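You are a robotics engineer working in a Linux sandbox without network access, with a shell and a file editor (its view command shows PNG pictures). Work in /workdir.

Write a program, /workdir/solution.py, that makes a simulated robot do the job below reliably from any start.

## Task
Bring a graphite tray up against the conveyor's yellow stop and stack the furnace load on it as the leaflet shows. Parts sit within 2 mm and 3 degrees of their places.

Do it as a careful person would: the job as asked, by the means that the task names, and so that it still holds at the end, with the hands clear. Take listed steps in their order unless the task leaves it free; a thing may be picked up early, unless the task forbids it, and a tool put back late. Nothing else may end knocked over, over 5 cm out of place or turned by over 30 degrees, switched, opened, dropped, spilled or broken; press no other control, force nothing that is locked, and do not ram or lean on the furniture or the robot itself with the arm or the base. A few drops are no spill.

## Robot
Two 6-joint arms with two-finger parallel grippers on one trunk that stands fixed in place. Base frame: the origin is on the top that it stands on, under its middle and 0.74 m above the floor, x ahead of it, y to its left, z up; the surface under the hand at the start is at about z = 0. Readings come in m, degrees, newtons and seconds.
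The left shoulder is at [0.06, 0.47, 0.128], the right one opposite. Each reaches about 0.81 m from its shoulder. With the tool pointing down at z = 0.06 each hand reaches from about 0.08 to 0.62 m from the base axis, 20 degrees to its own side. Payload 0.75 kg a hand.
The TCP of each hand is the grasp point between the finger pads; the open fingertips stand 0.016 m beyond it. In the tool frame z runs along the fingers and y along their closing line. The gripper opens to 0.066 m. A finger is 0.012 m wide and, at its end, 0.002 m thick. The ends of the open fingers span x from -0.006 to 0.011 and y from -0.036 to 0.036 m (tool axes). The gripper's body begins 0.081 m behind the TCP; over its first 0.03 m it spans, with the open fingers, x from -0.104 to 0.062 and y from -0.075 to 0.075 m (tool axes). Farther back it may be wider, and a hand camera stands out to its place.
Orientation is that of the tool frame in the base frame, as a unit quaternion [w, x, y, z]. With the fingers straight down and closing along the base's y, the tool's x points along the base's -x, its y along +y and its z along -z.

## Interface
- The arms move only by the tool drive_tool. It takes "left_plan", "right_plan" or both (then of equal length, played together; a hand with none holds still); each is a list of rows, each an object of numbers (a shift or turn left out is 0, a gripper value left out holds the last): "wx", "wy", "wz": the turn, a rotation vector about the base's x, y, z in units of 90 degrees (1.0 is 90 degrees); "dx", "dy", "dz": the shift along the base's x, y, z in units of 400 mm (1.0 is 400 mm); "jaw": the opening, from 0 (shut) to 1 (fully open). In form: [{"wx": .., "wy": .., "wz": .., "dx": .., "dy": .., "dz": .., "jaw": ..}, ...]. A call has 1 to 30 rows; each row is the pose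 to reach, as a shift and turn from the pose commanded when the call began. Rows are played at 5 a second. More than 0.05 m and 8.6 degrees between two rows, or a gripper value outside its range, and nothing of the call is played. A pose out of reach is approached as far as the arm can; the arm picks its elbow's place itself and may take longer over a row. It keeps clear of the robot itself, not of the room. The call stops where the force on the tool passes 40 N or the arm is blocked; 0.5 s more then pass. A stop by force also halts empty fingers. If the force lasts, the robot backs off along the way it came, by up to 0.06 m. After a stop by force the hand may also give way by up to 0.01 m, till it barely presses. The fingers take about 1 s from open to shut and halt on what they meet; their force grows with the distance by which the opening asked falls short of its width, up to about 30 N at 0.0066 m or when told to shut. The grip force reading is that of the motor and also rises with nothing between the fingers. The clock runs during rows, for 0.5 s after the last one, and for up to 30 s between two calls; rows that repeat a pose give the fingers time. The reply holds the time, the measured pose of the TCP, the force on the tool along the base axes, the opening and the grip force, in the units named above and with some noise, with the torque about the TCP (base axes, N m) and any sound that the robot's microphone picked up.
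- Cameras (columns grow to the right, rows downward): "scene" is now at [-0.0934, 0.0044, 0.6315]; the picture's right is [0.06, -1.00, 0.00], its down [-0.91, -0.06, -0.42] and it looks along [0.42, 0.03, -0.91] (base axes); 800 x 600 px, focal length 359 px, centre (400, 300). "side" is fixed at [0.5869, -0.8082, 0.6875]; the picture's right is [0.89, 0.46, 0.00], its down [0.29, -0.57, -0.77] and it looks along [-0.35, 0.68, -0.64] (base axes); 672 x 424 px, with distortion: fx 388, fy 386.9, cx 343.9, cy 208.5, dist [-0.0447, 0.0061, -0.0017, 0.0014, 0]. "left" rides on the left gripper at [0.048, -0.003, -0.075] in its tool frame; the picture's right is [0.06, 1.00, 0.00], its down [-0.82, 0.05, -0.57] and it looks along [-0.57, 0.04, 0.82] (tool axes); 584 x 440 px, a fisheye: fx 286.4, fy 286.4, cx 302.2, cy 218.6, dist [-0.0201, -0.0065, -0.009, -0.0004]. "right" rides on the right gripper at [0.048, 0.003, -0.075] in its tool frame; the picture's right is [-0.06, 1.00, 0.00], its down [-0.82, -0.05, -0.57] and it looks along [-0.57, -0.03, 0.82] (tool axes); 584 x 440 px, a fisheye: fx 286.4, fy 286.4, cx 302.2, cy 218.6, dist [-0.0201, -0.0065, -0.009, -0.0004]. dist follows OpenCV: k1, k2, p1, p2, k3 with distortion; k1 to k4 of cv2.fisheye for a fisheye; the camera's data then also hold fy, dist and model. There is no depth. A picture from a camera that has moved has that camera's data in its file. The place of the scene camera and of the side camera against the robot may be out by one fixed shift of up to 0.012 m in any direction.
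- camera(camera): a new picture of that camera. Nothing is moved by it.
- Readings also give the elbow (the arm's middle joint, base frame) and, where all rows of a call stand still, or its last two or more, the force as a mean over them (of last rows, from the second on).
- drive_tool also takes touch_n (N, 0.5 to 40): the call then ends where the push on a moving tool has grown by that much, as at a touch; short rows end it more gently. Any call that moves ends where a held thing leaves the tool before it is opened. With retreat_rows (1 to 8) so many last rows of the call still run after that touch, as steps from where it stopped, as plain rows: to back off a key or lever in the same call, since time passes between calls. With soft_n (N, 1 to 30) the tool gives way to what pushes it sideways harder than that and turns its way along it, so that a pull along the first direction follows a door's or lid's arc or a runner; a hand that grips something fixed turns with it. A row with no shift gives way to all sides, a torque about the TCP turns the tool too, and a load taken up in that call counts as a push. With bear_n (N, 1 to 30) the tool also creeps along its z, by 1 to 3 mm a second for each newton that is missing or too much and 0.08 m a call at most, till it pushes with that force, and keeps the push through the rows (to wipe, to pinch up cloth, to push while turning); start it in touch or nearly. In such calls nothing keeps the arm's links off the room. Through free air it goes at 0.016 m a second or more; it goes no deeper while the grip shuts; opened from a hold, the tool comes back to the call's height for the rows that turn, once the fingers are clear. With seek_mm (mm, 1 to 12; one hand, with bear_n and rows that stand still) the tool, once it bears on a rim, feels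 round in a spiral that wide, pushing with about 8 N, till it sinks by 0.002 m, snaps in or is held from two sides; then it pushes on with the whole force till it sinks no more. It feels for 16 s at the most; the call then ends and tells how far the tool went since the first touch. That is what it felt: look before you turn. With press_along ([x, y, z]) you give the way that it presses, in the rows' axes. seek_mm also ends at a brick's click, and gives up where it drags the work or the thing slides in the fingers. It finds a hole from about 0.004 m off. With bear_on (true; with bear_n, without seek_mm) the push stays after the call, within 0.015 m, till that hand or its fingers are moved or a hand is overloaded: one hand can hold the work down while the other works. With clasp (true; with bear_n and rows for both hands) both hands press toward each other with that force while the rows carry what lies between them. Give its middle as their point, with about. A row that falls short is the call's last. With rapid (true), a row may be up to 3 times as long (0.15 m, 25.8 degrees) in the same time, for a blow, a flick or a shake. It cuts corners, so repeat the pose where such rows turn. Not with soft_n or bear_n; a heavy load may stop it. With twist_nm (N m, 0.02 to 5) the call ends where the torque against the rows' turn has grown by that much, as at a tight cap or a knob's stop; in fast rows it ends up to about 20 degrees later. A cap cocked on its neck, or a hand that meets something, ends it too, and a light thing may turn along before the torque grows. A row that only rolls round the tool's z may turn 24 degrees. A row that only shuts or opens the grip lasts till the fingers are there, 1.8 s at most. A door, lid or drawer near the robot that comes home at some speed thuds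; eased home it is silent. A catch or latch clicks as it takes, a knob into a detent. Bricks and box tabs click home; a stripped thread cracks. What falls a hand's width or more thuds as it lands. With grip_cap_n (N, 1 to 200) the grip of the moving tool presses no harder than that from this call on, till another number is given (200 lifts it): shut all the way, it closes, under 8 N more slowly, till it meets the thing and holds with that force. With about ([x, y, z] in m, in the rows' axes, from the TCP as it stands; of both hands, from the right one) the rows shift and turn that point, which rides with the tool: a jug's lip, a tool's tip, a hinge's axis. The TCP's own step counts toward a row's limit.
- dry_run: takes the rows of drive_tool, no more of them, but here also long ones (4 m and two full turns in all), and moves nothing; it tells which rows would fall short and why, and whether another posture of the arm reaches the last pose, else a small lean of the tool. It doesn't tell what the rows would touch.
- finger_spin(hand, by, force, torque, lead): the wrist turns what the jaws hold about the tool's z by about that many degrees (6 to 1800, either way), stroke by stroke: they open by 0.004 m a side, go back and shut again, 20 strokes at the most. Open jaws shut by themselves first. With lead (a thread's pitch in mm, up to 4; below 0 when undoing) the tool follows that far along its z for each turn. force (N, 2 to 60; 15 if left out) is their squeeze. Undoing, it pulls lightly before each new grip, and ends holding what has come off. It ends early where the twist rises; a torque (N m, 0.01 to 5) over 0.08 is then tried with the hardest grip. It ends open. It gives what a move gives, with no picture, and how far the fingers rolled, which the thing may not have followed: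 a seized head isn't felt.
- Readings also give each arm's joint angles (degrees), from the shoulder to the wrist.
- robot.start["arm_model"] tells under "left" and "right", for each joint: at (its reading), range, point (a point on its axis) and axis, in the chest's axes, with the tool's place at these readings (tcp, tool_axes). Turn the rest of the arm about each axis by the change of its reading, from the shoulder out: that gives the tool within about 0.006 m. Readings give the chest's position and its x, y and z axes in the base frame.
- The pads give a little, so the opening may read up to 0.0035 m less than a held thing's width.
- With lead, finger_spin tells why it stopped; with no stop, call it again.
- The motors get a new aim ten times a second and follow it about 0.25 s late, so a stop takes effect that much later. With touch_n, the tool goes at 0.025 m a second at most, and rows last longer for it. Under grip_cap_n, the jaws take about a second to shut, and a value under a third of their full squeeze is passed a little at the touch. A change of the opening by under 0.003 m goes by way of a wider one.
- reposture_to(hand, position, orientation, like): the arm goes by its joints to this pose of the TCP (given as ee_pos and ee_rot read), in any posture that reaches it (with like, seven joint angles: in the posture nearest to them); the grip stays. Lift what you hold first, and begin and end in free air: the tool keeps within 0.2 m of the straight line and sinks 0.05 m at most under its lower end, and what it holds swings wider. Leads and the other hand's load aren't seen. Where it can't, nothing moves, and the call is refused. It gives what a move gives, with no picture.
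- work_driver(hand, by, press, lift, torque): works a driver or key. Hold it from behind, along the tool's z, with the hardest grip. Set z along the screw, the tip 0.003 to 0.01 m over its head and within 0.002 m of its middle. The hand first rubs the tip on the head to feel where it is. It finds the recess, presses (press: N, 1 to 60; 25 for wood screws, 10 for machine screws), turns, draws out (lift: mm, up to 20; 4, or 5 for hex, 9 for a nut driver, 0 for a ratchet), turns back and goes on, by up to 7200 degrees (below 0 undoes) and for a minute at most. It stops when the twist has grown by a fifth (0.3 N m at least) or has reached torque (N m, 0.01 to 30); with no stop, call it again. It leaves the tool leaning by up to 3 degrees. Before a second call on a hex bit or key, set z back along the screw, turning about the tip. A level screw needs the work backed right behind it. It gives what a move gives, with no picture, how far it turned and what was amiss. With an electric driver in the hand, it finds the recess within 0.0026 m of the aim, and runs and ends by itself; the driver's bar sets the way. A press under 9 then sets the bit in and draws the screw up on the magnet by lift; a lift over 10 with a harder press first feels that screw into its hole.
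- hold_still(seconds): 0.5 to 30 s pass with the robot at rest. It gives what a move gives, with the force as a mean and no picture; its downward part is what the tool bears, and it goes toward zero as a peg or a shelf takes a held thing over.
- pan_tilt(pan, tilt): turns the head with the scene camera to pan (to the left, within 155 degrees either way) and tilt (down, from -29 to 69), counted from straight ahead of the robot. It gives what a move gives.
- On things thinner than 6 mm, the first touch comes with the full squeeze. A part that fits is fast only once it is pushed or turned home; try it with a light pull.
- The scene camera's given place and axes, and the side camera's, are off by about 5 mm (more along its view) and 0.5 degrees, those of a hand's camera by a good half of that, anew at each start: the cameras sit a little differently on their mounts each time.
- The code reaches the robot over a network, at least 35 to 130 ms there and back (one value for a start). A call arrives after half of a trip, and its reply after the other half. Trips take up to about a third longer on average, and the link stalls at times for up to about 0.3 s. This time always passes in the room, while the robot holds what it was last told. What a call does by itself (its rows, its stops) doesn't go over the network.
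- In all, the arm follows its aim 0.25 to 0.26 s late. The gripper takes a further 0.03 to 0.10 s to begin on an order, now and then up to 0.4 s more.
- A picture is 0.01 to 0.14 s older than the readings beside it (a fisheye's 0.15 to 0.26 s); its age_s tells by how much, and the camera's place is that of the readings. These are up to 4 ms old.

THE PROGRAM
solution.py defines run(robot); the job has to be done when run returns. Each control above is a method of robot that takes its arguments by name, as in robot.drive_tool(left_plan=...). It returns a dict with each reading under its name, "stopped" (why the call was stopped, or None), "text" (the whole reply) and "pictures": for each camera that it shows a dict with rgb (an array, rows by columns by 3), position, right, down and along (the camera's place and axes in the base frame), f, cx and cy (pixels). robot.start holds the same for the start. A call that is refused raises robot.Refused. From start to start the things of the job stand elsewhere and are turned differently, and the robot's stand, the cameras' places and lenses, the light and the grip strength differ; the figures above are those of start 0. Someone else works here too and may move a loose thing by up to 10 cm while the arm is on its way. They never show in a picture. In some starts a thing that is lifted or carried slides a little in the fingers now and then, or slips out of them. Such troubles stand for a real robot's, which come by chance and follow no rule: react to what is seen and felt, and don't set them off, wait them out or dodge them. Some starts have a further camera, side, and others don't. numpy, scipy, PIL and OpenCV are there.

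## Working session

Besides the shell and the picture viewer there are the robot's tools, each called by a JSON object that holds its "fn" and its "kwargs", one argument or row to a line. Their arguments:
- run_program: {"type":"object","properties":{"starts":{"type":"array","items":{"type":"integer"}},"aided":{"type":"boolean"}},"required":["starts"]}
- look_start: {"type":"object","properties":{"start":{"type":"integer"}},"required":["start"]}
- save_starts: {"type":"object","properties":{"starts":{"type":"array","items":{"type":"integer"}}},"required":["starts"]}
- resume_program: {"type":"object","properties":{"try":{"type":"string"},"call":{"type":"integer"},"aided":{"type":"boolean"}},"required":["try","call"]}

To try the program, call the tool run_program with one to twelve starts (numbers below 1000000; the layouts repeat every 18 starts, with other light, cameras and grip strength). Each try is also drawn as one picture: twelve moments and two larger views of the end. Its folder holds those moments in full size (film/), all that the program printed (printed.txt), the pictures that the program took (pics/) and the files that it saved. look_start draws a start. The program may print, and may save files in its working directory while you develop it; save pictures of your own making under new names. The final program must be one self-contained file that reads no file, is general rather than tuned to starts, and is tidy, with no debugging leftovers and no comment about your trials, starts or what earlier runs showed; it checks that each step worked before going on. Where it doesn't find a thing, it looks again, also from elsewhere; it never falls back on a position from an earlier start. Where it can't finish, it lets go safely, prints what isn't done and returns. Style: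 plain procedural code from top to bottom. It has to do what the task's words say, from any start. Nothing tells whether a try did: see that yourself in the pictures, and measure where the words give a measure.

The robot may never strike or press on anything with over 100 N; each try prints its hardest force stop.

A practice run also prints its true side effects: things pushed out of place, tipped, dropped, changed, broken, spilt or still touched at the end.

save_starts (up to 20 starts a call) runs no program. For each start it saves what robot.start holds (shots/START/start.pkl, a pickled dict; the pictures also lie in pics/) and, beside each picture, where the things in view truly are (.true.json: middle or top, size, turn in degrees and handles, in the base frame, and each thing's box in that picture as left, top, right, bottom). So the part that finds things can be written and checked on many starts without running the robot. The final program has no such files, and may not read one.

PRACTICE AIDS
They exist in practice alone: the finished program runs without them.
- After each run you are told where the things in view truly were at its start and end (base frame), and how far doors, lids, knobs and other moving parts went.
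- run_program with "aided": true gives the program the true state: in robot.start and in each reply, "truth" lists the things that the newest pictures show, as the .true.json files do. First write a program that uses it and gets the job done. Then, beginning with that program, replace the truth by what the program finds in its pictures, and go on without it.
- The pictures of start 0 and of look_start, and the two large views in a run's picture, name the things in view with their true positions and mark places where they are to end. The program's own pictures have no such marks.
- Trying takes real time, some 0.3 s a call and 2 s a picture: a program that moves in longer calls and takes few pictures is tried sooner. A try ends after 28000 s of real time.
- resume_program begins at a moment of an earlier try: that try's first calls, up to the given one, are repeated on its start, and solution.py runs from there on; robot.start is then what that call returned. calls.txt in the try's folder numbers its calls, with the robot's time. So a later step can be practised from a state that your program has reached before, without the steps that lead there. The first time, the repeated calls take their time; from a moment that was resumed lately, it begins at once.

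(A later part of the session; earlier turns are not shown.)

```bash
cd /workdir; sed -n 1,330p src/c_see.py
```

```text
# ---------------------------------------------------------------- pictures

def project(pic, points):
    """The pixels of points in the camera's frame."""
    lens, (x, y, z) = pic.lens, np.moveaxis(points, -1, 0)
    if pic.fisheye:
        off = np.hypot(x, y) + 1e-12
        angle = np.minimum(np.arctan2(off, z), 1.3)
        scale = angle * np.polyval(np.r_[lens["dist"][::-1], 1], angle ** 2) / off
    else:
        scale = 1 / np.maximum(z, 1e-6)
    return np.stack([lens["f"] * x * scale + lens["cx"], lens.get("fy", lens["f"]) * y * scale + lens["cy"]], -1)


def rays(pic, pixels):
    """The directions of pixels in the camera's frame."""
    lens = pic.lens
    flat = (np.asarray(pixels, float) - (lens["cx"], lens["cy"])) / (lens["f"], lens.get("fy", lens["f"]))
    off = norm(flat, axis=-1, keepdims=True) + 1e-12
    angle = off if pic.fisheye else np.arctan(off)
    for _ in range(5 * pic.fisheye):
        angle = off / np.polyval(np.r_[lens["dist"][::-1], 1], np.minimum(angle, 1.3) ** 2)
    return np.concatenate([flat / off * np.sin(angle), np.cos(angle)], -1)


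def look_up(image, pixels, outside):
    column, row = np.moveaxis(np.round(pixels).astype(int), -1, 0)
    inside = (column >= 0) & (column < image.shape[1]) & (row >= 0) & (row < image.shape[0])
    return np.where(inside, image[row * inside, column * inside], outside)


def pixels_of(pic, points):
    return project(pic, carry(inv(pic.pose), points))


def spread_out(pic, flags):
    """Turns a flag for each of pic.rays into one for each pixel."""
    return flags.reshape(len(pic.rgb) // 4, -1).repeat(4, 0).repeat(4, 1)


def covered(pic, pose, solids, grow):
    """The pixels in which these solids show, from a camera at this pose."""
    return spread_out(pic, cast(pose[:3, 3], pic.rays @ pose[:3, :3].T, solids, grow)[1] >= 0)


def develop(data, arm=None):
    """A picture with its camera's pose, a softened copy, and a colour class for each pixel."""
    pic = Record(rgb=np.asarray(data["rgb"]), lens=data, fisheye=data.get("model") == "fisheye", arm=arm, pose=camera_pose(data))
    rows, columns = pic.rgb.shape[:2]
    pic.rays = rays(pic, grid(np.arange(rows // 4), np.arange(columns // 4))[:, ::-1] * 4 + 1.5)
    pic.soft = cv2.GaussianBlur(pic.rgb.astype(np.float32), (0, 0), 0.6)
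    red, green, blue = np.moveaxis(cv2.GaussianBlur(pic.soft, (0, 0), 0.8), -1, 0)
    total = red + green + blue + 30
    greenness = (green - np.maximum(red, blue)) / total
    pic.classes = np.select([greenness > 0.04, (np.minimum(red, green) - blue) / total > 0.12,
                             ((blue - red) / total > 0.11) & (greenness < 0.02)], [GREEN, YELLOW, BLUE], GREY).astype(np.uint8)
    pic.inside = np.zeros((rows, columns), bool)
    pic.inside[5:-5, 5:-5] = True
    if arm:
        pic.joints, pic.opening = arm.joints, arm.opening
        pic.pose = tool_at(arm) @ arm.mount
        pic.inside &= np.hypot(*np.meshgrid(np.arange(columns) - data["cx"], np.arange(rows) - data["cy"])) < 279
        pic.classes[covered(pic, arm.mount, finger_solids(arm.opening), 3.5 * MM)] = UNSEEN
    pic.classes[~pic.inside] = UNSEEN
    return pic


def search(score, spread, rounds=8):
    """The best-scoring vector, sought by repeated sampling from a shrinking cloud."""
    best = np.zeros(len(spread))
    for _ in range(rounds):
        trials = RANDOM.multivariate_normal(best, spread, 200)
        elite = trials[np.argsort(-score(trials))[:20]]
        best, spread = elite.mean(0), 0.7 * np.cov(elite.T) + 0.3 * spread
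    return best


def edge_peaks(pic, pixels, normals, dark, reach):
    """The four strongest edges (or dark lines) across each pixel: their offsets and strengths."""
    offsets = np.arange(-reach - 2, reach + 2.1, 0.5)
    profile = 0
    for along in (-1.2, 0, 1.2):
        spots = ((pixels + along * normals[:, ::-1] * (1, -1))[:, None] + offsets[:, None] * normals[:, None]).astype(np.float32)
        profile = profile + cv2.remap(pic.soft, spots[..., 0], spots[..., 1], cv2.INTER_CUBIC, borderMode=cv2.BORDER_REPLICATE) / 3
    light = profile.mean(2)
    jump = np.sqrt(((profile[:, 5:-3] - profile[:, 3:-5]) ** 2).mean(2))
    dent = 0.7 * np.minimum(light[:, 8:], light[:, :-8]) + 0.3 * np.maximum(light[:, 8:], light[:, :-8]) - light[:, 4:-4]
    response = np.where(dark[:, None], dent, jump)
    before, here, after = response[:, :-2], response[:, 1:-1], response[:, 2:]
    where = offsets[5:-5] + 0.25 * (before - after) / np.minimum(before - 2 * here + after, -1e-6)
    height = np.where((here > before) & (here >= after) & (here > 0), here, 0)
    best = np.argsort(-height, 1)[:, :4]
    height = np.take_along_axis(height, best, 1)
    return np.take_along_axis(where, best, 1), height ** 2 / (height ** 2 + 9) * np.sqrt(height / (height[:, :1] + 1e-6))


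def track(pic, bodies, poses_at, state, spread, scales):
    """Fits edge models to the picture. `poses_at(state)` puts each body in the camera's frame, the
    state is held to zero by `spread`, and edges are matched ever more narrowly by `scales` (pixels).
    Gives the state, the picture's information on it, and each body's matched and shown edge length."""
    def pixels_at(state, points):
        return project(pic, np.vstack([carry(pose, p) for pose, p in zip(poses_at(state), points)]))

    def across(state):
        return ((pixels_at(state, points) - pixels) * normals).sum(1)

    edges, points = np.vstack(bodies), [middles(body) for body in bodies]
    if not len(edges):
        return state, np.zeros_like(spread), np.zeros(len(bodies)), np.zeros(len(bodies))
    pixels = pixels_at(state, points)
    run = pixels_at(state, [body[:, 3:6] for body in bodies]) - pixels_at(state, [body[:, :3] for body in bodies])
    length = norm(run, axis=1) + 1e-9
    normals = run[:, ::-1] * (1, -1) / length[:, None]
    shown = edges[:, 7] * np.minimum(1, length / 3) * look_up(pic.inside, pixels, False)
    offsets, strengths = edge_peaks(pic, pixels, normals, edges[:, 6] > 0, max(3, round(2.2 * scales[0])))
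    slope = np.stack([across(state + nudge) / 1e-6 for nudge in 1e-6 * np.eye(len(state))], 1)
    prior = inv(spread)
    for scale in np.repeat(scales, 3):
        misses = offsets - across(state)[:, None]
        votes = strengths * np.exp(-0.5 * (misses / scale) ** 2)
        total = votes.sum(1)
        weight = shown * total / (total + 0.15) / max(0.6 * scale, 0.6) ** 2
        information = slope.T @ (slope * weight[:, None])
        pull = slope.T @ (weight * (votes * misses).sum(1) / (total + 1e-9))
        state = state + np.linalg.solve(information + prior, pull - prior @ state)
    matched = shown * (strengths * np.exp(-0.5 * (offsets - across(state)[:, None]) ** 2)).max(1)
    owner = np.repeat(np.arange(len(bodies)), [len(body) for body in bodies])
    return state, information, np.bincount(owner, matched, len(bodies)), np.bincount(owner, shown, len(bodies))


def in_sight(pic, camera, pose, edges, solids, farthest=0.42):
    """Those edges of a body that the camera can see past the fingers and the solids."""
    points = carry(pose, middles(edges))
    local = carry(inv(camera), points)
    keep = (edges[:, 7] > 0) & (norm(local, axis=1) < farthest) & (look_up(pic.classes, project(pic, local), UNSEEN) != UNSEEN)
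    keep[keep] = ~hidden(camera[:3, 3], points[keep], solids, -0.3 * MM)
    return edges[keep]


# ---------------------------------------------------------------- calibration against the conveyor
# One covariance, w.doubt, covers both arms (joint offsets, camera mount and base: 18 numbers each),
# both trays (6 each) and the conveyor's place on the table (3).

def arm_doubt():
    return np.r_[DEG * np.array([1.5, 0.5, 0.5, 4, 2.5, 4]), MM * np.array([2.5, 2.5, 4]), [0.4 * DEG] * 3,
                 MM * np.array([4, 4, 3]), DEG * np.array([0.3, 0.3, 0.3])]


def renew_doubt(w, first, sigmas):
    rows = slice(first, first + len(sigmas))
    w.doubt[rows, :] = w.doubt[:, rows] = 0
    w.doubt[rows, rows] = np.diag(np.square(sigmas))


def doubt_tray(w, tray, shift, turn, lift=0.05 * MM, lean=0.02 * DEG):
    renew_doubt(w, 36 + 6 * tray.index, [shift, shift, lift, lean, lean, turn])


def camera_link(w, arm, joints):
    """How the camera, its mount and the two trays move against the conveyor with each calibrated number."""
    link, first = np.zeros((24, 51)), 18 * arm.index
    frames = [arm.base @ f for f in chain(arm, joints + arm.offsets)]
    camera = frames[-1] @ arm.mount
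    axes = [(f[:3, axis], f[:3, 3]) for f, axis in zip(frames, JOINT_AXES)] + [(axis, arm.shoulder) for axis in np.eye(3)]
    axes.append((-w.conveyor[:3, 2], w.conveyor[:3, 3]))
    for column, (axis, point) in zip([first + i for i in (0, 1, 2, 3, 4, 5, 15, 16, 17)] + [50], axes):
        link[:6, column] = np.r_[np.cross(axis, camera[:3, 3] - point) @ camera[:3, :3], axis @ camera[:3, :3]]
    link[:3, first + 12:first + 15] = camera[:3, :3].T
    link[:6, first + 6:first + 12] = link[6:12, first + 6:first + 12] = np.eye(6)
    link[12:, 36:48] = np.eye(12)
    link[:3, 48:50] = -camera[:3, :3].T @ w.conveyor[:3, :2]
    return link


def correct(w, change):
    for arm, part in zip(w.arms, change[:36].reshape(2, 18)):
        arm.offsets = arm.offsets + part[:6]
        arm.mount = arm.mount @ twist(part[6:12])
        arm.base = frame(arm.shoulder) @ twist(part[12:]) @ frame(-arm.shoulder) @ arm.base
    shift = w.conveyor @ planar(change[48:]) @ inv(w.conveyor)
    w.conveyor = shift @ w.conveyor
    for tray in w.trays:
        tray.pose = shift @ tray.pose @ twist(change[36 + 6 * tray.index:][:6])
    for part in w.parts:
        if part.place:
            part.pose = part.place.tray.pose @ part.place.seat


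def align_colours(w, pic, camera, spread):
    """A rough correction of the camera's pose that lays the conveyor's colours over the picture's."""
    across, along = np.linspace(-0.08, 0.08, 14), np.arange(-0.1, BELT_END, 0.012)
    marks = [(grid(across, (-0.021, -0.012, -0.003), [STOP_TOP]), (-2, 3, -2, -2, 0)),
             (grid(across, (STOP_BACK, 0), (0.052, 0.061)), (-2, 3, -2, -2, 0)),
             (grid(across, (-0.035, -0.05, -0.075, -0.11), [0]), (0, -3, -2, 1, 0)),
             (grid(across, (0.008, 0.02, 0.04, 0.07), [BELT_TOP]), (0.5, -3, 1, -2, 0)),
             (grid((-0.103, -0.092, 0.092, 0.103), along[6:], [RAIL_TOP]), (1, -2, -1, -1, 0.4)),
             (grid((-0.085, -0.05, 0.05, 0.085), along[9:], [BELT_TOP]), (0.6, -2, 1, -1, 0.4)),
             (grid((-0.15, -0.125, -0.11, 0.11, 0.125, 0.15), along, [0]), (-0.5, -2, -1, 1, 0.4))]
    points = carry(w.conveyor, np.vstack([points for points, _ in marks]))
    agreement = np.vstack([np.tile(scores, (len(points), 1)) for points, scores in marks])
    keep = (norm(points - camera[:3, 3], axis=1) < 0.45) & ~hidden(camera[:3, 3], points, placed(w.conveyor, conveyor_solids()), -MM)
    points, agreement, firmness = points[keep], agreement[keep], inv(spread)
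    return search(lambda trials: agreement[np.arange(len(points)), look_up(
        pic.classes, project(pic, carry(inv(camera @ twist(trials)), points)), UNSEEN)].sum(1)
        - 3 * ((trials @ firmness) * trials).sum(1), spread, 10)


def fit_scene(w, pic):
    """Fits the conveyor, the trays and the fingers to a hand's picture and refines the calibration.
    Leaves in pic.trays the pose of each tray that was found, as the calibrated arm would reach it."""
    arm, other = pic.arm, w.arms[1 - pic.arm.index]
    camera, link = tool_at(arm, pic.joints) @ arm.mount, camera_link(w, arm, pic.joints)
    noise = np.repeat([0.35 * MM, 0.1 * DEG, 0.2 * MM, 0.1 * DEG] + [0.1 * MM, 0.04 * DEG] * 2, 3)
    play = link[:, 18 * arm.index:][:, :6] * JOINT_PLAY
    spread = link @ w.doubt @ link.T + play @ play.T + np.diag(noise ** 2)
    solids = obstacles(w) + placed(tool_at(other), finger_solids(other.opening))
    solids += [solid for holder in w.arms if holder.holds for solid in thing_solids(holder.holds)]
    fingers = finger_edges(pic.opening)[:0 if arm.holds else None]
    lost = np.trace(spread[3:6, 3:6]) > (1.3 * DEG) ** 2
    pic.pose, pic.trays, pic.fitted = camera, {}, False

    def poses_at(state):
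        back = inv(camera @ twist(state[:6]))
        return ([back @ w.conveyor, inv(arm.mount @ twist(state[6:12]))]
                + [back @ tray.pose @ twist(state[12 + 6 * tray.index:][:6]) for tray in trays])

    for _ in range(6 if lost else 1):
        trays, state = list(w.trays), np.zeros(24)
        if lost:
            state = spread[:, :6] @ np.linalg.solve(spread[:6, :6], align_colours(w, pic, camera, 1.5 * spread[:6, :6]))
        for scales in ([6, 4, 2.5], [3, 2, 1.3], [1.3, 0.9])[int(np.diag(spread)[np.arange(24) % 6 < 3].max() < (1.5 * MM) ** 2):]:
            here = camera @ twist(state[:6])
            poses = [here @ pose for pose in poses_at(state)]
            eyes = [carry(inv(pose), here[:3, 3]) for pose in poses]
            bodies = [in_sight(pic, here, poses[0], conveyor_edges(eyes[0]), solids), fingers]
            bodies += [in_sight(pic, here, pose, tray_edges(eye, pose[2, 3] > RAIL_TOP + 8 * MM), solids, 0.33)
                       for pose, eye in zip(poses[2:], eyes[2:])]
            state, information, matched, shown = track(pic, bodies, poses_at, state, spread, scales)
            if scales[0] == 3:
                trays = [tray for tray, m, s in zip(trays, matched[2:], shown[2:]) if s > 20 and m > 0.35 * s]
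        pic.matched, pic.shown = matched, shown
        share = (matched.sum() - matched[1]) / (shown.sum() - shown[1] + 1e-9)
        needed = 0.8 if lost else 0.5 if share > 0.75 else 0.7
        pic.fitted = shown.sum() - shown[1] > 60 and share > 0.55 and matched[0] >= needed * shown[0] - 5
        if pic.fitted:
            break
    else:
        return
    gain = w.doubt @ link.T
    conveyor, _, *seen = poses_at(state)
    correct(w, gain @ np.linalg.solve(spread, state))
    w.doubt -= gain @ np.linalg.solve(np.eye(24) + information @ spread, information) @ gain.T
    w.doubt = (w.doubt + w.doubt.T) / 2
    pic.pose = tool_at(arm, pic.joints) @ arm.mount
    pic.conveyor = pic.pose @ conveyor
    pic.trays = {tray.index: pic.pose @ pose for tray, pose, m, s in zip(trays, seen, matched[2:], shown[2:]) if s > 60 and m > 0.5 * s}


def photo(w, arm):
    pic = develop(w.robot.camera(camera=arm.name)["pictures"][arm.name], arm)
    carriers = [other for other in w.arms if other.holds and other.holds.kind == "tray"]
    for other in carriers:
        doubt_tray(w, other.holds, 3 * MM, DEG, 2 * MM, 1.5 * DEG)
    fit_scene(w, pic)
    for other in carriers:
        if other.holds.index in pic.trays:
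            other.grip = inv(tool_at(other)) @ pic.trays[other.holds.index]
    for other in w.arms:
        take_reading(other, other.reading)
    return pic


def view_of(w, arm, point, span, turn=0.0, tilt=-15 * DEG):
    """Joint angles from which the hand's camera sees the point, as near as can be to this distance,
    this turn away from the arm's own heading and this tilt; and the cost of that view."""
    options = grid(DEG * np.arange(-150, 151, 15), DEG * np.arange(-30, 46, 7.5), span + np.array([-0.04, 0, 0.04, 0.09]))
    sight = np.array([TIP_X, 0, TIP_Z]) - arm.mount[:3, 3]
    poses = frame(point) @ pointing(heading_to(arm, point) + options[:, 0], options[:, 1])
    poses = poses @ frame(-arm.mount[:3, 3] - options[:, 2:] * sight / norm(sight))
    joints = joints_for(arm, poses)
    costs = 0.3 * strain(arm, joints) + np.abs(options - (turn, tilt, span)) @ (1 / (45 * DEG), 1 / (15 * DEG), 1 / 0.04)
    solids, points = obstacles(w) + [loose_parts_layer()], hand_points(FULL_OPENING)
    around, screens = hoop(14 * MM, 0, 6) + point, room_solids(w)
    around = around[distance(around, screens) > 0]
    best, found = np.inf, None
    for i in np.argsort(costs):
        if costs[i] >= best:
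            break
        cost = costs[i] + 1.5 * hidden((poses[i] @ arm.mount)[:3, 3], around, screens).sum()
        if cost < best and clearance(poses[i], points, solids) > 22 * MM and clearance(poses[i], points, w.fixtures) > 35 * MM:
            best, found = cost, joints[i]
    return best, found


def look_at(w, arms, point, span, turn=0.0, tilt=-15 * DEG):
    """A picture of the point by whichever of these arms has the better view, or None."""
    views = [view_of(w, arm, point, span, turn, tilt) + (arm,) for arm in arms]
    for _, joints, arm in sorted(views, key=lambda view: view[0] + 1.5 * view[2].parked):
        if joints is not None and route(w, arm, joints, FULL_OPENING)[1] < 4 * MM:
            go(w, arm, joints, FULL_OPENING)
            return photo(w, arm)
    return None


def sight_conveyor(pic):
    """The conveyor's rough pose: a yellow bar of the stop's size with green belt on one side."""
    cell = 4 * MM
    spots = grid(np.arange(-0.1, 0.8, cell), np.arange(-0.7, 0.7, cell), [STOP_TOP - 0.01])
    classes = look_up(pic.classes, pixels_of(pic, spots), UNSEEN)
    count, blobs = cv2.connectedComponents((classes == YELLOW).reshape(round(0.9 / cell), -1).astype(np.uint8))
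    across = np.linspace(-0.08, 0.08, 9)
    marks = [(YELLOW, grid(across, (-0.02, -0.012, -0.004), [STOP_TOP])), (YELLOW, grid(across, (STOP_BACK, 0), [0.058])),
             (GREEN, grid(across, (0.02, 0.03, 0.04), [BELT_TOP])),
             (GREY, grid((-0.097, 0.097), np.arange(0, 0.5, 0.02), [RAIL_TOP])),
             (BLUE, grid((-0.15, 0.15), np.arange(-0.05, 0.45, 0.02), [0]))]

    def agreement(poses):
        return sum((look_up(pic.classes, pixels_of(pic, carry(poses, points)), UNSEEN) == colour).mean(-1) for colour, points in marks)

    best, found = 3.0, None
    for blob in range(1, count):
        cells = spots[blobs.ravel() == blob, :2]
        if 100 < len(cells) < 2500:
            along = np.linalg.eigh(np.cov(cells.T))[1][:, 1]
            for side in (0, np.pi):
                guess = frame(np.r_[cells.mean(0), 0], (0, 0, np.arctan2(along[1], along[0]) + side)) @ frame((0, 0.02, 0))
                pose = guess @ planar(search(lambda trials: agreement(guess @ planar(trials)), np.diag([0.012, 0.02, 4 * DEG]) ** 2))
                if agreement(pose) > best:
                    best, found = agreement(pose), pose
    return found
```

```bash
cd /workdir; sed -n 331,700p src/c_see.py
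```

```text
def find_conveyor(w):
    """Looks with the scene camera, and failing that with each hand from several places."""
    for arm, spot in [(None, None)] * 2 + list(product(w.arms, [(0.3, -0.1, 0), (0.3, 0.1, 0), (0.3, -0.3, 0), (0.3, 0.3, 0)])):
        if arm:
            joints = view_of(w, arm, spot, 0.38, tilt=0.0)[1]
            if joints is None:
                continue
            go(w, arm, joints)
        name = arm.name if arm else "scene"
        pose = sight_conveyor(develop(w.robot.camera(camera=name)["pictures"][name], arm))
        if pose is not None:
            w.conveyor, w.card = pose, pose @ frame((RAIL_OUT + 0.02, 0.19, 0))
            renew_doubt(w, 48, [15 * MM, 15 * MM, 2 * DEG])
            return
    raise Setback("the conveyor was not found")


def tray_on_belt(w, pics, others):
    """The rough pose of a tray besides these others, as a stretch of the belt that shows no green."""
    stations = np.arange(0, BELT_END, 2 * MM)
    green, seen = np.zeros(len(stations)), np.zeros(len(stations))
    for pic in pics:
        spots = carry(w.conveyor, grid(np.linspace(-0.06, 0.06, 13), stations, [BELT_TOP + 3 * MM]))
        classes = look_up(pic.classes, pixels_of(pic, spots), UNSEEN)
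        weight = (classes != UNSEEN) * ((pic.pose[2, 3] - BELT_TOP) / norm(spots - pic.pose[:3, 3], axis=1)) ** 6
        green += (weight * (classes == GREEN)).reshape(13, -1).sum(0)
        seen += weight.reshape(13, -1).sum(0)
    green, known = green / (seen + 1e-9), seen > 0.3
    centres = stations[(stations > TRAY_Y - 4 * MM) & (stations < BELT_END - TRAY_Y)]
    off = np.abs(stations - centres[:, None])
    on, beside = (off < TRAY_Y) & known, (off > TRAY_Y) & (off < TRAY_Y + 14 * MM) & known
    scores = ((beside * green).sum(1) - (on * green).sum(1)) / 14 - (on.sum(1) < 90)
    for tray in others:
        scores[np.abs(centres - carry(inv(w.conveyor), tray.pose[:3, 3])[1]) < 2 * TRAY_Y - 6 * MM] = -1
    return w.conveyor @ frame((0, centres[np.argmax(scores)], BELT_TOP + TRAY_THICK)) if scores.max() > 0.1 else None


def find_trays(w, pics):
    for index in range(len(w.trays), 2):
        pose = tray_on_belt(w, pics, w.trays)
        if pose is not None:
            w.trays.append(Record(kind="tray", index=index, pose=pose, held=False))
            doubt_tray(w, w.trays[-1], 4 * MM, DEG)


def find_card(w, pics):
    """Locates the leaflet as a rectangle that is brighter in red than what is around it."""
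    slant = np.hypot(1, CARD_LEAN)
    outline = rectangle(0, CARD_TOP * slant, -CARD_HALF, CARD_HALF, 0, (14, 20))
    outward = np.cross(outline[:, 3:6] - outline[:, :3], (0, 0, 1))
    outward /= norm(outward, axis=1, keepdims=True)
    plane = spin(1, -np.arctan2(1, CARD_LEAN))
    strips = [np.vstack([carry(plane, middles(outline) + side * width * outward) for width in (0.005, 0.015, 0.035)]) for side in (-1, 1)]
    reds = [np.where((pic.classes == UNSEEN) | covered(pic, pic.pose, placed(w.conveyor, conveyor_solids()), 2 * MM),
                     np.nan, np.log(pic.soft[..., 0] + 10)) for pic in pics]
    guess = w.conveyor @ frame((RAIL_OUT + 0.08, 0.19, 0))

    def contrast(trials):
        total = 0
        for pic, red in zip(pics, reds):
            inner, outer = (look_up(red, pixels_of(pic, carry(guess @ planar(trials), strip)), np.nan) for strip in strips)
            total = total + np.nansum(np.clip(inner - outer, -0.5, 0.8), -1)
        return total

    found = search(contrast, np.diag([0.04, 0.06, 8 * DEG]) ** 2, 10)
    if contrast(found) > 30:
        w.card = guess @ planar(found)
    return contrast(found) > 30


def calibrate(w, arm, views):
    """Looks at the conveyor from several sides, then fits all those pictures afresh with what they taught."""
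    before, conveyor, doubt, trays = dict(vars(arm)), w.conveyor, w.doubt.copy(), list(w.trays)
    for _ in range(3):
        pics = [look_at(w, [arm], carry(w.conveyor, (0, along, BELT_TOP + 0.02)), span, turn * DEG, tilt * DEG)
                for along, span, turn, tilt in views]
        pics = sorted(filter(None, pics), key=lambda pic: pic.fitted)
        for _ in range(2):
            find_trays(w, [pic for pic in pics if pic.fitted])
            renew_doubt(w, 18 * arm.index, arm_doubt())
            for pic in pics:
                fit_scene(w, pic)
        if sum(pic.fitted for pic in pics) >= len(views) - 1:
            return pics
        arm.offsets, arm.base, arm.mount = before["offsets"], before["base"], before["mount"]
        w.conveyor, w.doubt, w.trays = conveyor, doubt.copy(), list(trays)
        views = [(along + 0.02, span + 0.03, -turn, tilt - 7) for along, span, turn, tilt in views]
    raise Setback(f"the {arm.name} arm could not be calibrated")


# ---------------------------------------------------------------- finding the things

def fit_thing(w, pic, kind, pose, sigmas, but=None):
    """Fits a part or a tray from a first guess, within these errors of its shift and of its turn.
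    Gives its pose, the share of its edges that are in sight, and how well those match."""
    spread, state = np.diag(np.square(sigmas)), np.zeros(6)
    solids = [solid for solid in obstacles(w, but) if distance([pose[:3, 3]], [solid])[0] < 0.12]
    back, span = inv(pic.pose), norm(pose[:3, 3] - pic.pose[:3, 3])
    wide = np.clip(max(sigmas[:2]) / span * pic.lens["f"], 1.3, 5)

    def poses_at(state):
        return [back @ frame(state[:3]) @ pose @ frame(turn=state[3:])]

    for scales in ([wide, (wide + 1.3) / 2, 1.3], [1.3, 0.9]):
        here = pic.pose @ poses_at(state)[0]
        eye = carry(inv(here), pic.pose[:3, 3])
        edges = tray_edges(eye, True) if kind == "tray" else part_edges(kind, eye)
        body = in_sight(pic, pic.pose, here, edges, solids)
        state, _, matched, shown = track(pic, [body], poses_at, state, spread, scales)
    return Record(kind=kind, pose=pic.pose @ poses_at(state)[0], sight=len(body) / len(edges), span=span,
                  match=matched[0] / (shown[0] + 1e-9), evidence=matched[0] - 0.5 * shown[0])


def part_sigmas(shift, lift, lean):
    return [shift, shift, lift, lean, lean, 1e-5]


def refind_tray(w, tray):
    """Looks for a tray that has been moved along the belt, or has fallen onto what lay below it."""
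    along, others = carry(inv(w.conveyor), tray.pose[:3, 3])[1], [other for other in w.trays if other is not tray]
    last, flat, tray.pose = tray.pose, BELT_TOP + TRAY_THICK, raised(tray.pose, -1)
    pics = [look_at(w, w.arms[:1], carry(w.conveyor, (0, along + shift, flat)), 0.26, RANDOM.uniform(25, 55) * DEG) for shift in (-0.1, 0.06, 0)]
    pics = list(filter(None, pics))
    guesses = [pose for pose in [tray_on_belt(w, pics, others)] if pose is not None]
    guesses += [w.conveyor @ frame((0, along + shift, flat + (front + rear) / 2), ((rear - front) / (2 * TRAY_Y), 0, 0))
                for front, rear, shift in product(*[MM * np.array([0, 40, 20])] * 2, MM * np.array([0, 12, -12, 24, -24, 36, 48, 60]))]
    best = Record(match=0, evidence=0, pose=last)
    for guess in guesses if pics else []:
        for _ in range(2):
            fit = fit_thing(w, pics[-1], "tray", guess, [4 * MM, 6 * MM, 5 * MM, 3 * DEG, 2 * DEG, 2 * DEG], tray)
            best, guess = max(best, fit, key=lambda f: f.evidence), fit.pose
        if best.match > 0.75:
            break
    tray.pose = best.pose
    if best.match < 0.55:
        raise Setback("a tray was not found")
    doubt_tray(w, tray, 2 * MM, DEG, 2 * MM, DEG)
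    for pic in pics[::-1]:
        fit_scene(w, pic)


def grounds(w):
    """What a loose part can rest on: the table, the belt and the trays, each with its height."""
    trays = [Record(solid=thing_solids(tray)[0], height=tray.pose[2, 3], colour=GREY) for tray in w.trays if not tray.held]
    return [Record(solid=box(-1, 1, -1, 1, -1, 0), height=0, colour=BLUE),
            Record(solid=placed(w.conveyor, conveyor_solids())[3], height=BELT_TOP, colour=GREEN)] + trays


def stands_out(pic, area, colour):
    """For each pixel of an area of this colour: +1 where it is paler than round about, else -1."""
    red, green, blue = np.moveaxis(cv2.GaussianBlur(pic.soft, (0, 0), 0.8), -1, 0)
    total = red + green + blue + 30
    depth, margin, least = {BLUE: ((blue - red) / total, 0.05, 0.04), GREEN: ((green - red) / total, 0.06, 0.04),
                            GREY: (-np.log(total), 0.25, -9)}[colour]
    small, weight = depth[2::4, 2::4], (area & (depth > least))[2::4, 2::4].astype(np.float32)
    around = least
    for _ in range(3):
        plain = weight * (small > around - margin / 2)
        around = (cv2.GaussianBlur(plain * small, (0, 0), 12) + 1e-4 * small.max()) / (cv2.GaussianBlur(plain, (0, 0), 12) + 1e-4)
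    return np.where(area, np.where(depth < cv2.resize(around, depth.shape[::-1]) - margin, 1, -1), 0).astype(np.float32)


def at_height(pic, pixels, height):
    directions = rays(pic, pixels) @ pic.pose[:3, :3].T
    return pic.pose[:3, 3] + directions * ((height - pic.pose[2, 3]) / np.minimum(directions[..., 2], -0.05))[..., None]


def match_outline(pic, evidence, kind, pose):
    """Slides a part's outline over the evidence; gives the best score and its pose."""
    centre = carry(pose, half_way(kind))
    per_mm = pic.lens["f"] * MM / norm(centre - pic.pose[:3, 3])
    half, reach = int(30 * per_mm), int(20 * per_mm)
    corner = np.round(pixels_of(pic, centre)).astype(int) - half
    outline = np.zeros((2 * half + 1, 2 * half + 1), np.uint8)
    for radius, bottom, top in SHAPES[kind].steps:
        corners = pixels_of(pic, carry(pose, np.vstack([hoop(radius, z, 24) for z in (bottom, top)]))) - corner
        cv2.fillConvexPoly(outline, cv2.convexHull(np.round(corners * 8).astype(np.int32)), 1, shift=3)
    halo = cv2.dilate(outline, cv2.getStructuringElement(cv2.MORPH_ELLIPSE, (2 * int(5 * per_mm) + 1,) * 2)) - outline
    template = (outline / outline.sum() - halo / halo.sum()).astype(np.float32) / 2
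    size = 2 * (half + reach) + 1
    window = cv2.warpAffine(evidence, np.c_[np.eye(2), reach - corner], (size, size))
    _, score, _, at = cv2.minMaxLoc(cv2.matchTemplate(window, template, cv2.TM_CCORR))
    moved = at_height(pic, pixels_of(pic, centre) + at - reach, centre[2])
    return score, frame(moved - centre) @ pose


def identify(w, pic, evidence, spot):
    """The part that best explains a patch at this spot, or None. Once the work has begun, a part
    may also lie on its side or its head, or lean on the rim of a pocket."""
    fits, uneven = [], spot[2] > BELT_TOP + MM
    for kind, shape in SHAPES.items():
        for lean in [0] + shape.falls * w.begun:
            lying = 0 < lean < np.pi
            outlines = [match_outline(pic, evidence, kind, frame(spot) @ resting(kind, heading, lean))
                        for heading in np.arange(18 if lying else 1) * 20 * DEG]
            for outline, pose in sorted(outlines, key=lambda found: -found[0])[:4]:
                if outline > 0.25:
                    sigmas = part_sigmas(2 * MM, 1.5 * MM if uneven else MM, (8 if lying else 4 if uneven else 0.2) * DEG)
                    fit = fit_thing(w, pic, kind, pose, sigmas)
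                    fit.score = fit.match + match_outline(pic, evidence, kind, fit.pose)[0] - 0.1 * (lean > 0)
                    fits.append(fit)
    fits = [fit for fit in fits if fit.sight > 0.5 and fit.match > 0.5]
    return max(fits, key=lambda fit: fit.score, default=None)


def open_view(w, pic, points):
    """Which points the picture shows well enough to find a part there."""
    reach = points - pic.pose[:3, 3]
    good = (norm(reach, axis=1) < 0.4) & (-reach[:, 2] > 0.6 * norm(reach, axis=1))
    for corner in hoop(15 * MM, 0, 4):
        good &= look_up(pic.classes, pixels_of(pic, points + corner), UNSEEN) != UNSEEN
    good[good] = ~hidden(pic.pose[:3, 3], points[good], room_solids(w) + [thing_solids(tray)[0] for tray in w.trays])
    return good


def patches(w, pic, evidence, height):
    """The spots at this height where something of a part's size stands out."""
    steps = np.arange(-110, 111) * 3 * MM
    spots = grid(pic.pose[0, 3] + steps, pic.pose[1, 3] + steps, [height + 0.01])
    plan = look_up(evidence, pixels_of(pic, spots), 0).reshape(len(steps), -1).astype(np.float32)
    blob = cv2.GaussianBlur(plan, (0, 0), 3) - cv2.GaussianBlur(plan, (0, 0), 9)
    peaks = np.flatnonzero((blob > 0.3) & (blob == cv2.dilate(blob, np.ones((9, 9)))) & (cv2.GaussianBlur(plan, (0, 0), 3) > -0.2))
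    peaks = peaks[open_view(w, pic, spots[peaks])]
    return list(spots[peaks[np.argsort(-blob.ravel()[peaks])]] - (0, 0, 0.01))


def loose_parts(w):
    return [part for part in w.parts if not part.held and not part.place]


def forget(w, part):
    w.parts = [other for other in w.parts if other is not part]
    w.last_seen = centre_of(part)


def note_parts(w, pic):
    """Brings the list of loose parts up to date with what the picture shows."""
    loose, eye, last_seen = loose_parts(w), pic.pose[:3, 3], w.last_seen
    centres = np.array([centre_of(part) for part in loose]).reshape(-1, 3)
    doubted = [part for part, shown, centre in zip(loose, open_view(w, pic, centres), centres)
               if shown and norm(centre - eye) < max(0.25, part.span)]
    astray = w.begun and (len(w.parts) < PART_COUNT or any(centre_of(part)[2] > BELT_TOP for part in doubted))
    for part in doubted:
        forget(w, part)
    surfaces = grounds(w)[:None if astray else 1]
    which = cast(eye, pic.rays @ pic.pose[:3, :3].T, [ground.solid for ground in surfaces] + obstacles(w), 1.5 * MM)[1]
    for index, ground in enumerate(surfaces):
        evidence = stands_out(pic, spread_out(pic, which == index) & (pic.classes != UNSEEN), ground.colour)
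        known = [np.r_[centre_of(part)[:2], ground.height] for part in doubted if 0 < centre_of(part)[2] - ground.height < 30 * MM]
        for spot in known + patches(w, pic, evidence, ground.height):
            if any(norm(centre_of(part) - spot - (0, 0, 0.01)) < 20 * MM for part in w.parts):
                continue
            fit = identify(w, pic, evidence, spot)
            if fit is None or any(norm(centre_of(part) - centre_of(fit)) < 19 * MM for part in w.parts):
                continue
            same = [part for part in doubted if norm(centre_of(part) - centre_of(fit)) < 12 * MM]
            part = same[0] if same else Record(span=np.inf, held=False, place=None, moves=0, failures=0)
            if fit.span < 1.3 * part.span or norm(centre_of(part) - centre_of(fit)) > 4 * MM:
                part.kind, part.pose, part.span = fit.kind, fit.pose, fit.span
            w.parts.append(part)
            doubted = [other for other in doubted if other is not part]
    w.last_seen = centre_of(doubted[0]) if doubted else last_seen


def seek_parts(w, enough, radius=1.0):
    """Looks outward from where a part was last seen, until enough is found or all has been seen."""
    cells = grid(np.arange(-0.02, 0.68, 0.02), np.arange(-0.56, 0.59, 0.02), [0.01])
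    for ground in sorted(grounds(w), key=lambda ground: ground.height) if w.begun else []:
        over = distance(cells * (1, 1, 0) + (0, 0, ground.height - 5 * MM), [ground.solid]) < 0
        cells[over, 2] = ground.height + 0.01
    reach = np.min([norm(cells[:, :2] - arm.shoulder[:2], axis=1) for arm in w.arms], 0)
    centre = w.last_seen
    cells = cells[(reach < 0.69) & (distance(cells, room_solids(w)) > 8 * MM) & (norm(cells[:, :2] - centre[:2], axis=1) < radius)]
    while len(cells) and not enough():
        worth = np.exp(-norm(cells[:, :2] - centre[:2], axis=1) / 0.15)
        target = np.argmax((norm(cells[:, None] - cells, axis=2) < 0.1) @ worth)
        pic = look_at(w, w.arms, cells[target], RANDOM.uniform(0.22, 0.28) if w.begun else 0.28, RANDOM.uniform(-30, 30) * DEG)
        done = norm(cells - cells[target], axis=1) < (0.03 if pic else 0.06)
        if pic:
            note_parts(w, pic)
            done |= open_view(w, pic, cells)
        cells = cells[~done]
    return enough()
```

```bash
cd /workdir; sed -n 1,335p src/d_job.py
```

```text
# ---------------------------------------------------------------- choosing grips

def cheapest(arm, poses, costs, points, solids, limit=np.inf):
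    """Which of these tool poses costs least, with its strain and any tight squeeze on the way in."""
    ways = poses[:, None] @ frame(np.outer((0, 0.2, 0.55, 1), (0, 0, -HOVER)))
    costs = costs + strain(arm, joints_for(arm, ways[:, [0, -1]])).max(1)
    solids = [solid for solid in solids if distance(poses[::50, :3, 3], [solid]).min() < 0.2] + [box(-1, 1, -1, 1, -1, -2 * MM)]
    order, found = np.argsort(costs), None
    for batch in np.split(order, np.arange(8, len(order), 48)):
        if costs[batch[0]] >= limit:
            break
        room = clearance(ways[batch], points, solids).min(1)
        total = np.where(room > 0.8 * MM, costs[batch] + (np.maximum(0, 6 * MM - room) / (2 * MM)) ** 2, np.inf)
        if total.min() < limit:
            limit, found = total.min(), batch[np.argmin(total)]
    return (np.inf, None) if found is None else (limit, poses[found])


def gripping(kind, heading, tilt, roll=0.0, shift=0.0):
    """The tool's pose in a grip on a part that stands at the origin."""
    return raised(pointing(heading, tilt, roll), SHAPES[kind].tips) @ frame(np.multiply.outer(shift, (1, 0, 0)) - (TIP_X, 0, TIP_Z))


def upright_grips(part, tilt_costs):
    """Tool poses, their costs and the width to span, given what each tilt costs afterwards."""
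    heading, tilt, roll, shift = grid(np.arange(24) * 15 * DEG, np.arange(len(TILTS)), (-10 * DEG, 0, 10 * DEG), (-2 * MM, 0, 2 * MM)).T
    tilt, axis = tilt.astype(int), carry(part.pose, (0, 0, SHAPES[part.kind].tips))
    poses = frame(axis - (0, 0, SHAPES[part.kind].tips)) @ gripping(part.kind, heading, TILTS[tilt], roll, shift)
    costs = tilt_costs[tilt] + np.abs(TILTS[tilt]) / (20 * DEG) + np.abs(roll) / (5 * DEG) + np.abs(shift) / (2 * MM)
    return [(poses, costs, SHAPES[part.kind].width)]


def fallen_grips(part):
    """Grips across a fallen part, the better the more they lean toward its top, so that it can be
    stood up; and grips on its ends, with which it can only be moved."""
    shape, axis = SHAPES[part.kind], part.pose[:3, 2]
    facing_top, on_head = np.arctan2(axis[1], axis[0]), axis[2] < -0.7
    inward = frame((-TIP_X, 0, 5 * MM - TIP_Z))
    heading, tilt, roll = grid(np.arange(0, 360, 15 if on_head else 180), np.arange(-45, 46, 5), (-15, 0, 15)).T * DEG
    across = frame(carry(part.pose, (0, 0, 3 * MM if on_head else shape.waist))) @ pointing(facing_top + heading, tilt, roll) @ inward
    grips = [(across, np.arccos(-across[:, :3, 2] @ axis) / (5 * DEG) - 9 + np.abs(roll) / (3 * DEG), 2 * shape.steps[0, 0])]
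    if not on_head:
        heading, tilt = grid((-90, 90), np.arange(-40, 41, 5)).T * DEG
        ends = frame(centre_of(part)) @ pointing(facing_top + heading, tilt) @ inward
        grips.append((ends, 15 + np.abs(tilt) / (20 * DEG), shape.steps[-1, 2] + 4 * MM))
    return grips


def plan_grip(w, arm, part, tilt_costs, limit=np.inf):
    """The best grip on a part: its cost, the tool's pose and the opening."""
    best = (np.inf, None, None)
    for poses, costs, width in fallen_grips(part) if fallen(part) else upright_grips(part, tilt_costs):
        for opening in width + MM * np.array([16, 11, 7]):
            cost, pose = cheapest(arm, poses, costs, hand_points(opening), obstacles(w), min(limit, best[0]))
            if pose is not None:
                best = cost, pose, opening
    return best


def plan_release(w, arm, grip, width, target, costs=0):
    """The cost of the best tool pose in which to set a part down on the target, and that pose."""
    poses = target @ spin(2, np.arange(48) * 7.5 * DEG) @ inv(grip)
    return cheapest(arm, poses, costs, hand_points(width + 14 * MM), obstacles(w))


def release_costs(w, arm, kind, target):
    return np.array([plan_release(w, arm, inv(gripping(kind, 0.0, tilt)), SHAPES[kind].width, target)[0] for tilt in TILTS])


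def best_grip(w, parts, tilt_costs=(0 * TILTS, 0 * TILTS), per_move=3):
    """The cheapest of all grips on these parts by either arm: its cost, the arm and the part."""
    best = (np.inf, None, None)
    choices = [(2 * part.failures + per_move * part.moves + 0.5 * arm.parked, arm, part) for arm in w.arms for part in parts]
    for weight, arm, part in sorted(choices, key=lambda c: c[0] + 5 * norm(c[2].pose[:3, 3] - c[1].shoulder)):
        if norm(part.pose[:3, 3] - arm.shoulder) < 0.75:
            cost = weight + plan_grip(w, arm, part, tilt_costs[arm.index], best[0] - weight)[0]
            if cost < best[0]:
                best = cost, arm, part
    return best


def plan_aside(w, arm, taker):
    """The tool's pose with the held part on a clear spot of the table where the taker can fetch it:
    so that the part ends upright if that can be done, else on its side, else as it was picked up."""
    part, grip = arm.holds, arm.grip
    spots = grid(np.arange(0.07, 0.5, 0.01), np.arange(-0.45, 0.3, 0.01), [0])
    room = distance(spots + (0, 0, 0.01), obstacles(w))
    reach = np.array([norm(spots[:, :2] - other.shoulder[:2], axis=1) for other in (arm, taker)])
    costs = np.maximum(0, (0.1 if arm.righting else 0.06) - room) / 0.01 + np.maximum(0, np.abs(reach - 0.38) - 0.1).sum(0) / 0.03
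    costs += norm(spots[:, :2] - part.pose[:2, 3], axis=1)
    squared = grip @ spin(2, np.arctan2(-grip[1, 0], grip[1, 1]))
    leans = [lean for lean in DEG * np.arange(0, 41, 10) if lean < SHAPES[part.kind].rights] + [90 * DEG, 110 * DEG, 125 * DEG]
    stances = [squared @ inv(resting(part.kind, 0.0, sign * lean)) for lean in leans for sign in (1, -1)]
    for stance in [stance for stance in stances if stance[2, 2] < -0.6 and abs(grip[1, 2]) < 0.5] + [arm.stance]:
        whims = RANDOM.uniform(0, 2 * arm.righting, 48)
        options = [(costs[i], *plan_release(w, arm, stance, arm.opening + MM, frame(spots[i]), whims)) for i in np.argsort(costs)[:150:10]]
        _, cost, pose = min(options, key=lambda option: option[0] + option[1])
        if cost < 8 or (stance is arm.stance and pose is not None):
            return pose
    raise Setback("there is no free spot on the table")


# ---------------------------------------------------------------- picking up and setting down

def backed_off(pose, by=HOVER):
    return pose @ frame((0, 0, -by))


def descend(w, arm, pose):
    """Comes in to this pose along the tool's axis."""
    start = backed_off(pose, 0.7 * HOVER)
    settle(w, arm, joints_for(arm, start), MM, 2, pose[:3, 2])
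    drive(w, arm, straight(arm, start, backed_off(pose, 2 * MM), 5 * MM))
    miss = tool_at(arm)[:3, 3] - pose[:3, 3]
    if norm(np.cross(miss, pose[:3, 2])) > 5 * MM or miss[2] > 9 * MM:
        raise Setback(f"the {arm.name} hand did not get to its grip")
    if miss[2] > 1.5 * MM:
        dip(w, arm, miss[2] - 0.5 * MM)


def close_on(w, arm, thing, narrowest, widest):
    """Shuts the jaws, which bring the thing between them into line, and checks what they hold.
    Notes its pose in the tool's frame (`grip`) and that of the ground below it (`stance`)."""
    opening = arm.opening
    set_jaws(w, arm, 0)
    if not narrowest < arm.opening < widest:
        set_jaws(w, arm, opening)
        raise Setback(f"the {arm.name} hand missed the {thing.kind}")
    grip, pivot = inv(tool_at(arm)) @ thing.pose, frame((TIP_X, 0, TIP_Z))
    if abs(grip[1, 2]) < 0.5:
        grip = pivot @ frame(turn=np.cross(grip[:3, 2], (0, -grip[1, 2], 0))) @ inv(pivot) @ grip
        grip[1, 3] = 0
    lowest = carry(thing.pose, thing_points(thing.kind))[:, 2].min()
    arm.stance, arm.righting = inv(tool_at(arm)) @ frame(np.r_[thing.pose[:2, 3], lowest]), fallen(thing)
    arm.holds, arm.grip, arm.grasp, thing.held = thing, grip, grip, True


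def let_go(w, arm, play=15.5 * MM):
    thing, arm.holds, arm.grip = arm.holds, None, None
    thing.held = False
    set_jaws(w, arm, arm.opening + play)


def withdraw(w, arm):
    """Draws the hand straight back, edging away from anything that it or its load would graze."""
    here, points, solids = tool_at(arm), moving_points(arm, arm.opening), obstacles(w)
    sides = frame(np.vstack([(0, 0, 0), hoop(4 * MM, 2 * MM, 8)])[:9 if arm.holds else 1]) @ here
    if arm.holds and arm.righting:
        sides = raised(sides, 8 * MM)
    room = clearance(sides[:, None] @ frame(np.outer((0.2, 0.5, 0.75, 1), (0, 0, -HOVER))), points, solids).min(1)
    side = sides[np.argmax(np.minimum(room, 4 * MM))]
    drive(w, arm, np.vstack([straight(arm, here, side), straight(arm, side, backed_off(side))]))


def measure_grip(w, arm, pic):
    """Finds from a picture how the held part sits in the fingers, if it can be made out. A picture
    is least sure of distance, so the height at which it was gripped counts too, unless it has slid."""
    part, tool = arm.holds, tool_at(arm)
    sigmas = part_sigmas(2.5 * MM, 2.5 * MM, 4 * DEG)
    fit = fit_thing(w, pic, part.kind, part.pose, sigmas)
    if fit.match < 0.62:
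        pads = tool @ frame((TIP_X, 0, TIP_Z - 4 * MM))
        slides = [pads @ frame((x * MM, 0, z * MM), (0, turn * DEG, 0)) @ inv(pads)
                  for x, z, turn in product((-5, 0, 5), (0, 5), (-14, 0, 14))]
        fit = max([fit] + [fit_thing(w, pic, part.kind, slide @ part.pose, sigmas) for slide in slides], key=lambda f: f.evidence)
    if fit.match < 0.5:
        return False
    middle = (0, 0, SHAPES[part.kind].tips + 4 * MM)
    sight = carry(fit.pose, middle) - pic.pose[:3, 3]
    rise = (carry(fit.pose, middle) - carry(tool @ arm.grasp, middle)) @ fit.pose[:3, 2]
    if abs(rise) > 2.2 * MM:
        arm.grasp, rise = inv(tool) @ fit.pose, 0
    part.pose = frame(-0.5 * rise * sight / (sight @ fit.pose[:3, 2])) @ fit.pose
    arm.grip = inv(tool) @ part.pose
    return True


def pick(w, arm, part, tilt_costs=0 * TILTS):
    """Picks a part up after a close look, for it may have been moved."""
    kind, was_fallen = part.kind, fallen(part)
    part.failures += 1
    for looks in range(4):
        _, pose, opening = plan_grip(w, arm, part, tilt_costs)
        if pose is None:
            raise Setback(f"there is no grip on the {kind}")
        move = inv(tool_at(arm)) @ backed_off(pose)
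        if looks and norm(move[:3, 3]) < 20 * MM and norm(turn_of(move)) < 8 * DEG:
            break
        if was_fallen and not looks:
            pic = look_at(w, [arm], centre_of(part), 0.16, RANDOM.uniform(-45, 45) * DEG)
            if pic:
                note_parts(w, pic)
        else:
            go(w, arm, joints_for(arm, backed_off(pose)), None if looks else FULL_OPENING)
            arm.bias += 0.6 * (joints_for(arm, backed_off(pose)) - arm.joints)
            note_parts(w, photo(w, arm))
        if part.kind != kind or fallen(part) != was_fallen or not any(part is other for other in w.parts):
            raise Setback(f"the {kind} is no longer where it was")
    else:
        go(w, arm, joints_for(arm, backed_off(pose)))
    set_jaws(w, arm, opening)
    descend(w, arm, pose)
    width = SHAPES[kind].width
    close_on(w, arm, part, *((10 * MM, opening - 4 * MM) if was_fallen else (width - 5 * MM, width + 2 * MM)))
    withdraw(w, arm)
    if not was_fallen and not measure_grip(w, arm, photo(w, arm)):
        raise Setback(f"the {kind} cannot be made out in the fingers")
    part.failures -= 1


def lower_onto(w, arm, target, gap, tolerance):
    """Lines the held thing up this far above its target and lowers it. Gives how high it stays."""
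    goal = joints_for(arm, raised(target, gap) @ inv(arm.grip))
    settle(w, arm, dipped(arm, goal, -5 * MM), tolerance, 8)
    dip(w, arm, arm.holds.pose[2, 3] - target[2, 3] + 4 * MM)
    return arm.holds.pose[2, 3] - target[2, 3]


def carry_over(w, arm, pose):
    goal = joints_for(arm, raised(pose, 35 * MM))
    go(w, arm, goal)
    arm.bias += 0.6 * (goal - arm.joints)


def put_aside(w, arm, taker):
    """Sets the held part down on the table. One that had fallen is looked at again afterwards."""
    part, pose = arm.holds, plan_aside(w, arm, taker)
    target = pose @ arm.grip
    carry_over(w, arm, pose)
    if not arm.righting:
        measure_grip(w, arm, photo(w, arm))
    lower_onto(w, arm, target, 3 * MM * arm.righting, 2 * MM)
    relax(w, arm)
    let_go(w, arm)
    part.pose, part.span, part.moves = frame(np.r_[part.pose[:2, 3], 0]), 0.3, part.moves + 1
    withdraw(w, arm)
    if arm.righting:
        forget(w, part)
        count = len(w.parts)
        seek_parts(w, lambda: len(w.parts) > count, 0.15)


def move_aside(w, parts, taker=None):
    """Moves whichever of these parts is easiest to grip to a clear spot, if any can be gripped."""
    _, arm, part = best_grip(w, parts)
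    if arm:
        pick(w, arm, part)
        put_aside(w, arm, taker or w.arms[1])
    return arm is not None


def make_room(w):
    """Moves the parts that the finished stack would put out of reach."""
    stack = placed(w.conveyor, [box(-TRAY_X, TRAY_X, 0, 2 * TRAY_Y, 0, STACK_TOP)])
    bare = Record(**{**vars(w), "parts": [], "reserved": stack})
    for _ in range(8):
        near = [part for part in loose_parts(w) if part.kind != "ring" and distance([part.pose[:3, 3]], stack)[0] < 0.11]
        if not move_aside(w, [part for part in near if fallen(part) or best_grip(bare, [part], per_move=0)[0] > 5 + 2 * part.failures]):
            return


# ---------------------------------------------------------------- loading a tray

def places_on(tray, kind):
    return [Record(kind=kind, tray=tray, seat=frame(xy + (-RECESS,)), part=None, failures=0) for xy in (SEATS if kind == "post" else POCKETS)]


def seat(w, arm, place):
    """Sets the held part into its pocket or seat; how deep it goes tells whether it is in."""
    part, tray = arm.holds, place.tray
    pose = plan_release(w, arm, arm.grip, SHAPES[part.kind].width, tray.pose @ place.seat)[1]
    if pose is None:
        raise Setback(f"the {part.kind} cannot be set down as it is held")
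    turn = inv(tray.pose @ place.seat) @ pose @ arm.grip
    carry_over(w, arm, pose)
    for tries in range(4):
        if tries:
            shift_tool(w, arm, (0, 0, 20 * MM))
        doubt_tray(w, tray, 0.7 * MM, 0.2 * DEG)
        pic = photo(w, arm)
        if not measure_grip(w, arm, pic) or (tray.index not in pic.trays and not place.failures):
            place.failures += 1
            raise Setback(f"the {part.kind} or its place cannot be made out")
        if lower_onto(w, arm, pic.trays.get(tray.index, tray.pose) @ place.seat @ turn, RECESS, 0.35 * MM) < 0.8 * RECESS:
            break
    else:
        place.failures += 1
        if place.failures % 2:
            raise Setback(f"the {part.kind} does not go into its place")
    relax(w, arm)
    let_go(w, arm)
    part.place, place.part = place, part
    withdraw(w, arm)
    check_seated(w, place, photo(w, arm))


def check_seated(w, place, pic):
    """A part that has not gone in leans on the rim. A doubtful one is looked at from more sides,
    and one that is not right counts as loose again."""
    part, errors = place.part, []
    for turn in (None, 60 * DEG, -60 * DEG, 0.0):
        if turn is not None:
            pic = look_at(w, w.arms, centre_of(part), 0.15, turn)
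        if pic:
            target = pic.trays.get(place.tray.index, place.tray.pose) @ place.seat
            fit = fit_thing(w, pic, place.kind, target, part_sigmas(1.5 * MM, 1.5 * MM, 4 * DEG), part)
            if fit.sight > 0.45 and fit.match > 0.55:
                error = inv(target) @ fit.pose
                errors.append(np.r_[error[:2, 2] / (3.6 * DEG), error[:2, 3] / (2.5 * MM)].reshape(2, 2))
        if errors and norm(np.mean(errors, 0), axis=1).max() < (0.65, 0.8, 1, 1)[len(errors) - 1]:
            return True
    part.place, place.part, part.span = None, None, np.inf
    if errors:
        part.pose = fit.pose
    else:
        forget(w, part)
    return False


def inspect(w, places):
    """Looks over a tray: where it lies, whether its parts are seated, and whether others lie on it."""
    tray = places[0].tray
    for half in (-1, 1):
        doubt_tray(w, tray, 1.5 * MM, 0.5 * DEG)
        pic = look_at(w, w.arms, carry(tray.pose, (0, half * 0.06, 0)), 0.19, RANDOM.uniform(-20, 20) * DEG)
        if not pic or tray.index not in pic.trays:
            refind_tray(w, tray)
            continue
        for place in places:
            if place.part and half * (place.seat[1, 3] + MM) > 0:
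                check_seated(w, place, pic)
        note_parts(w, pic)


def fill(w, place):
```

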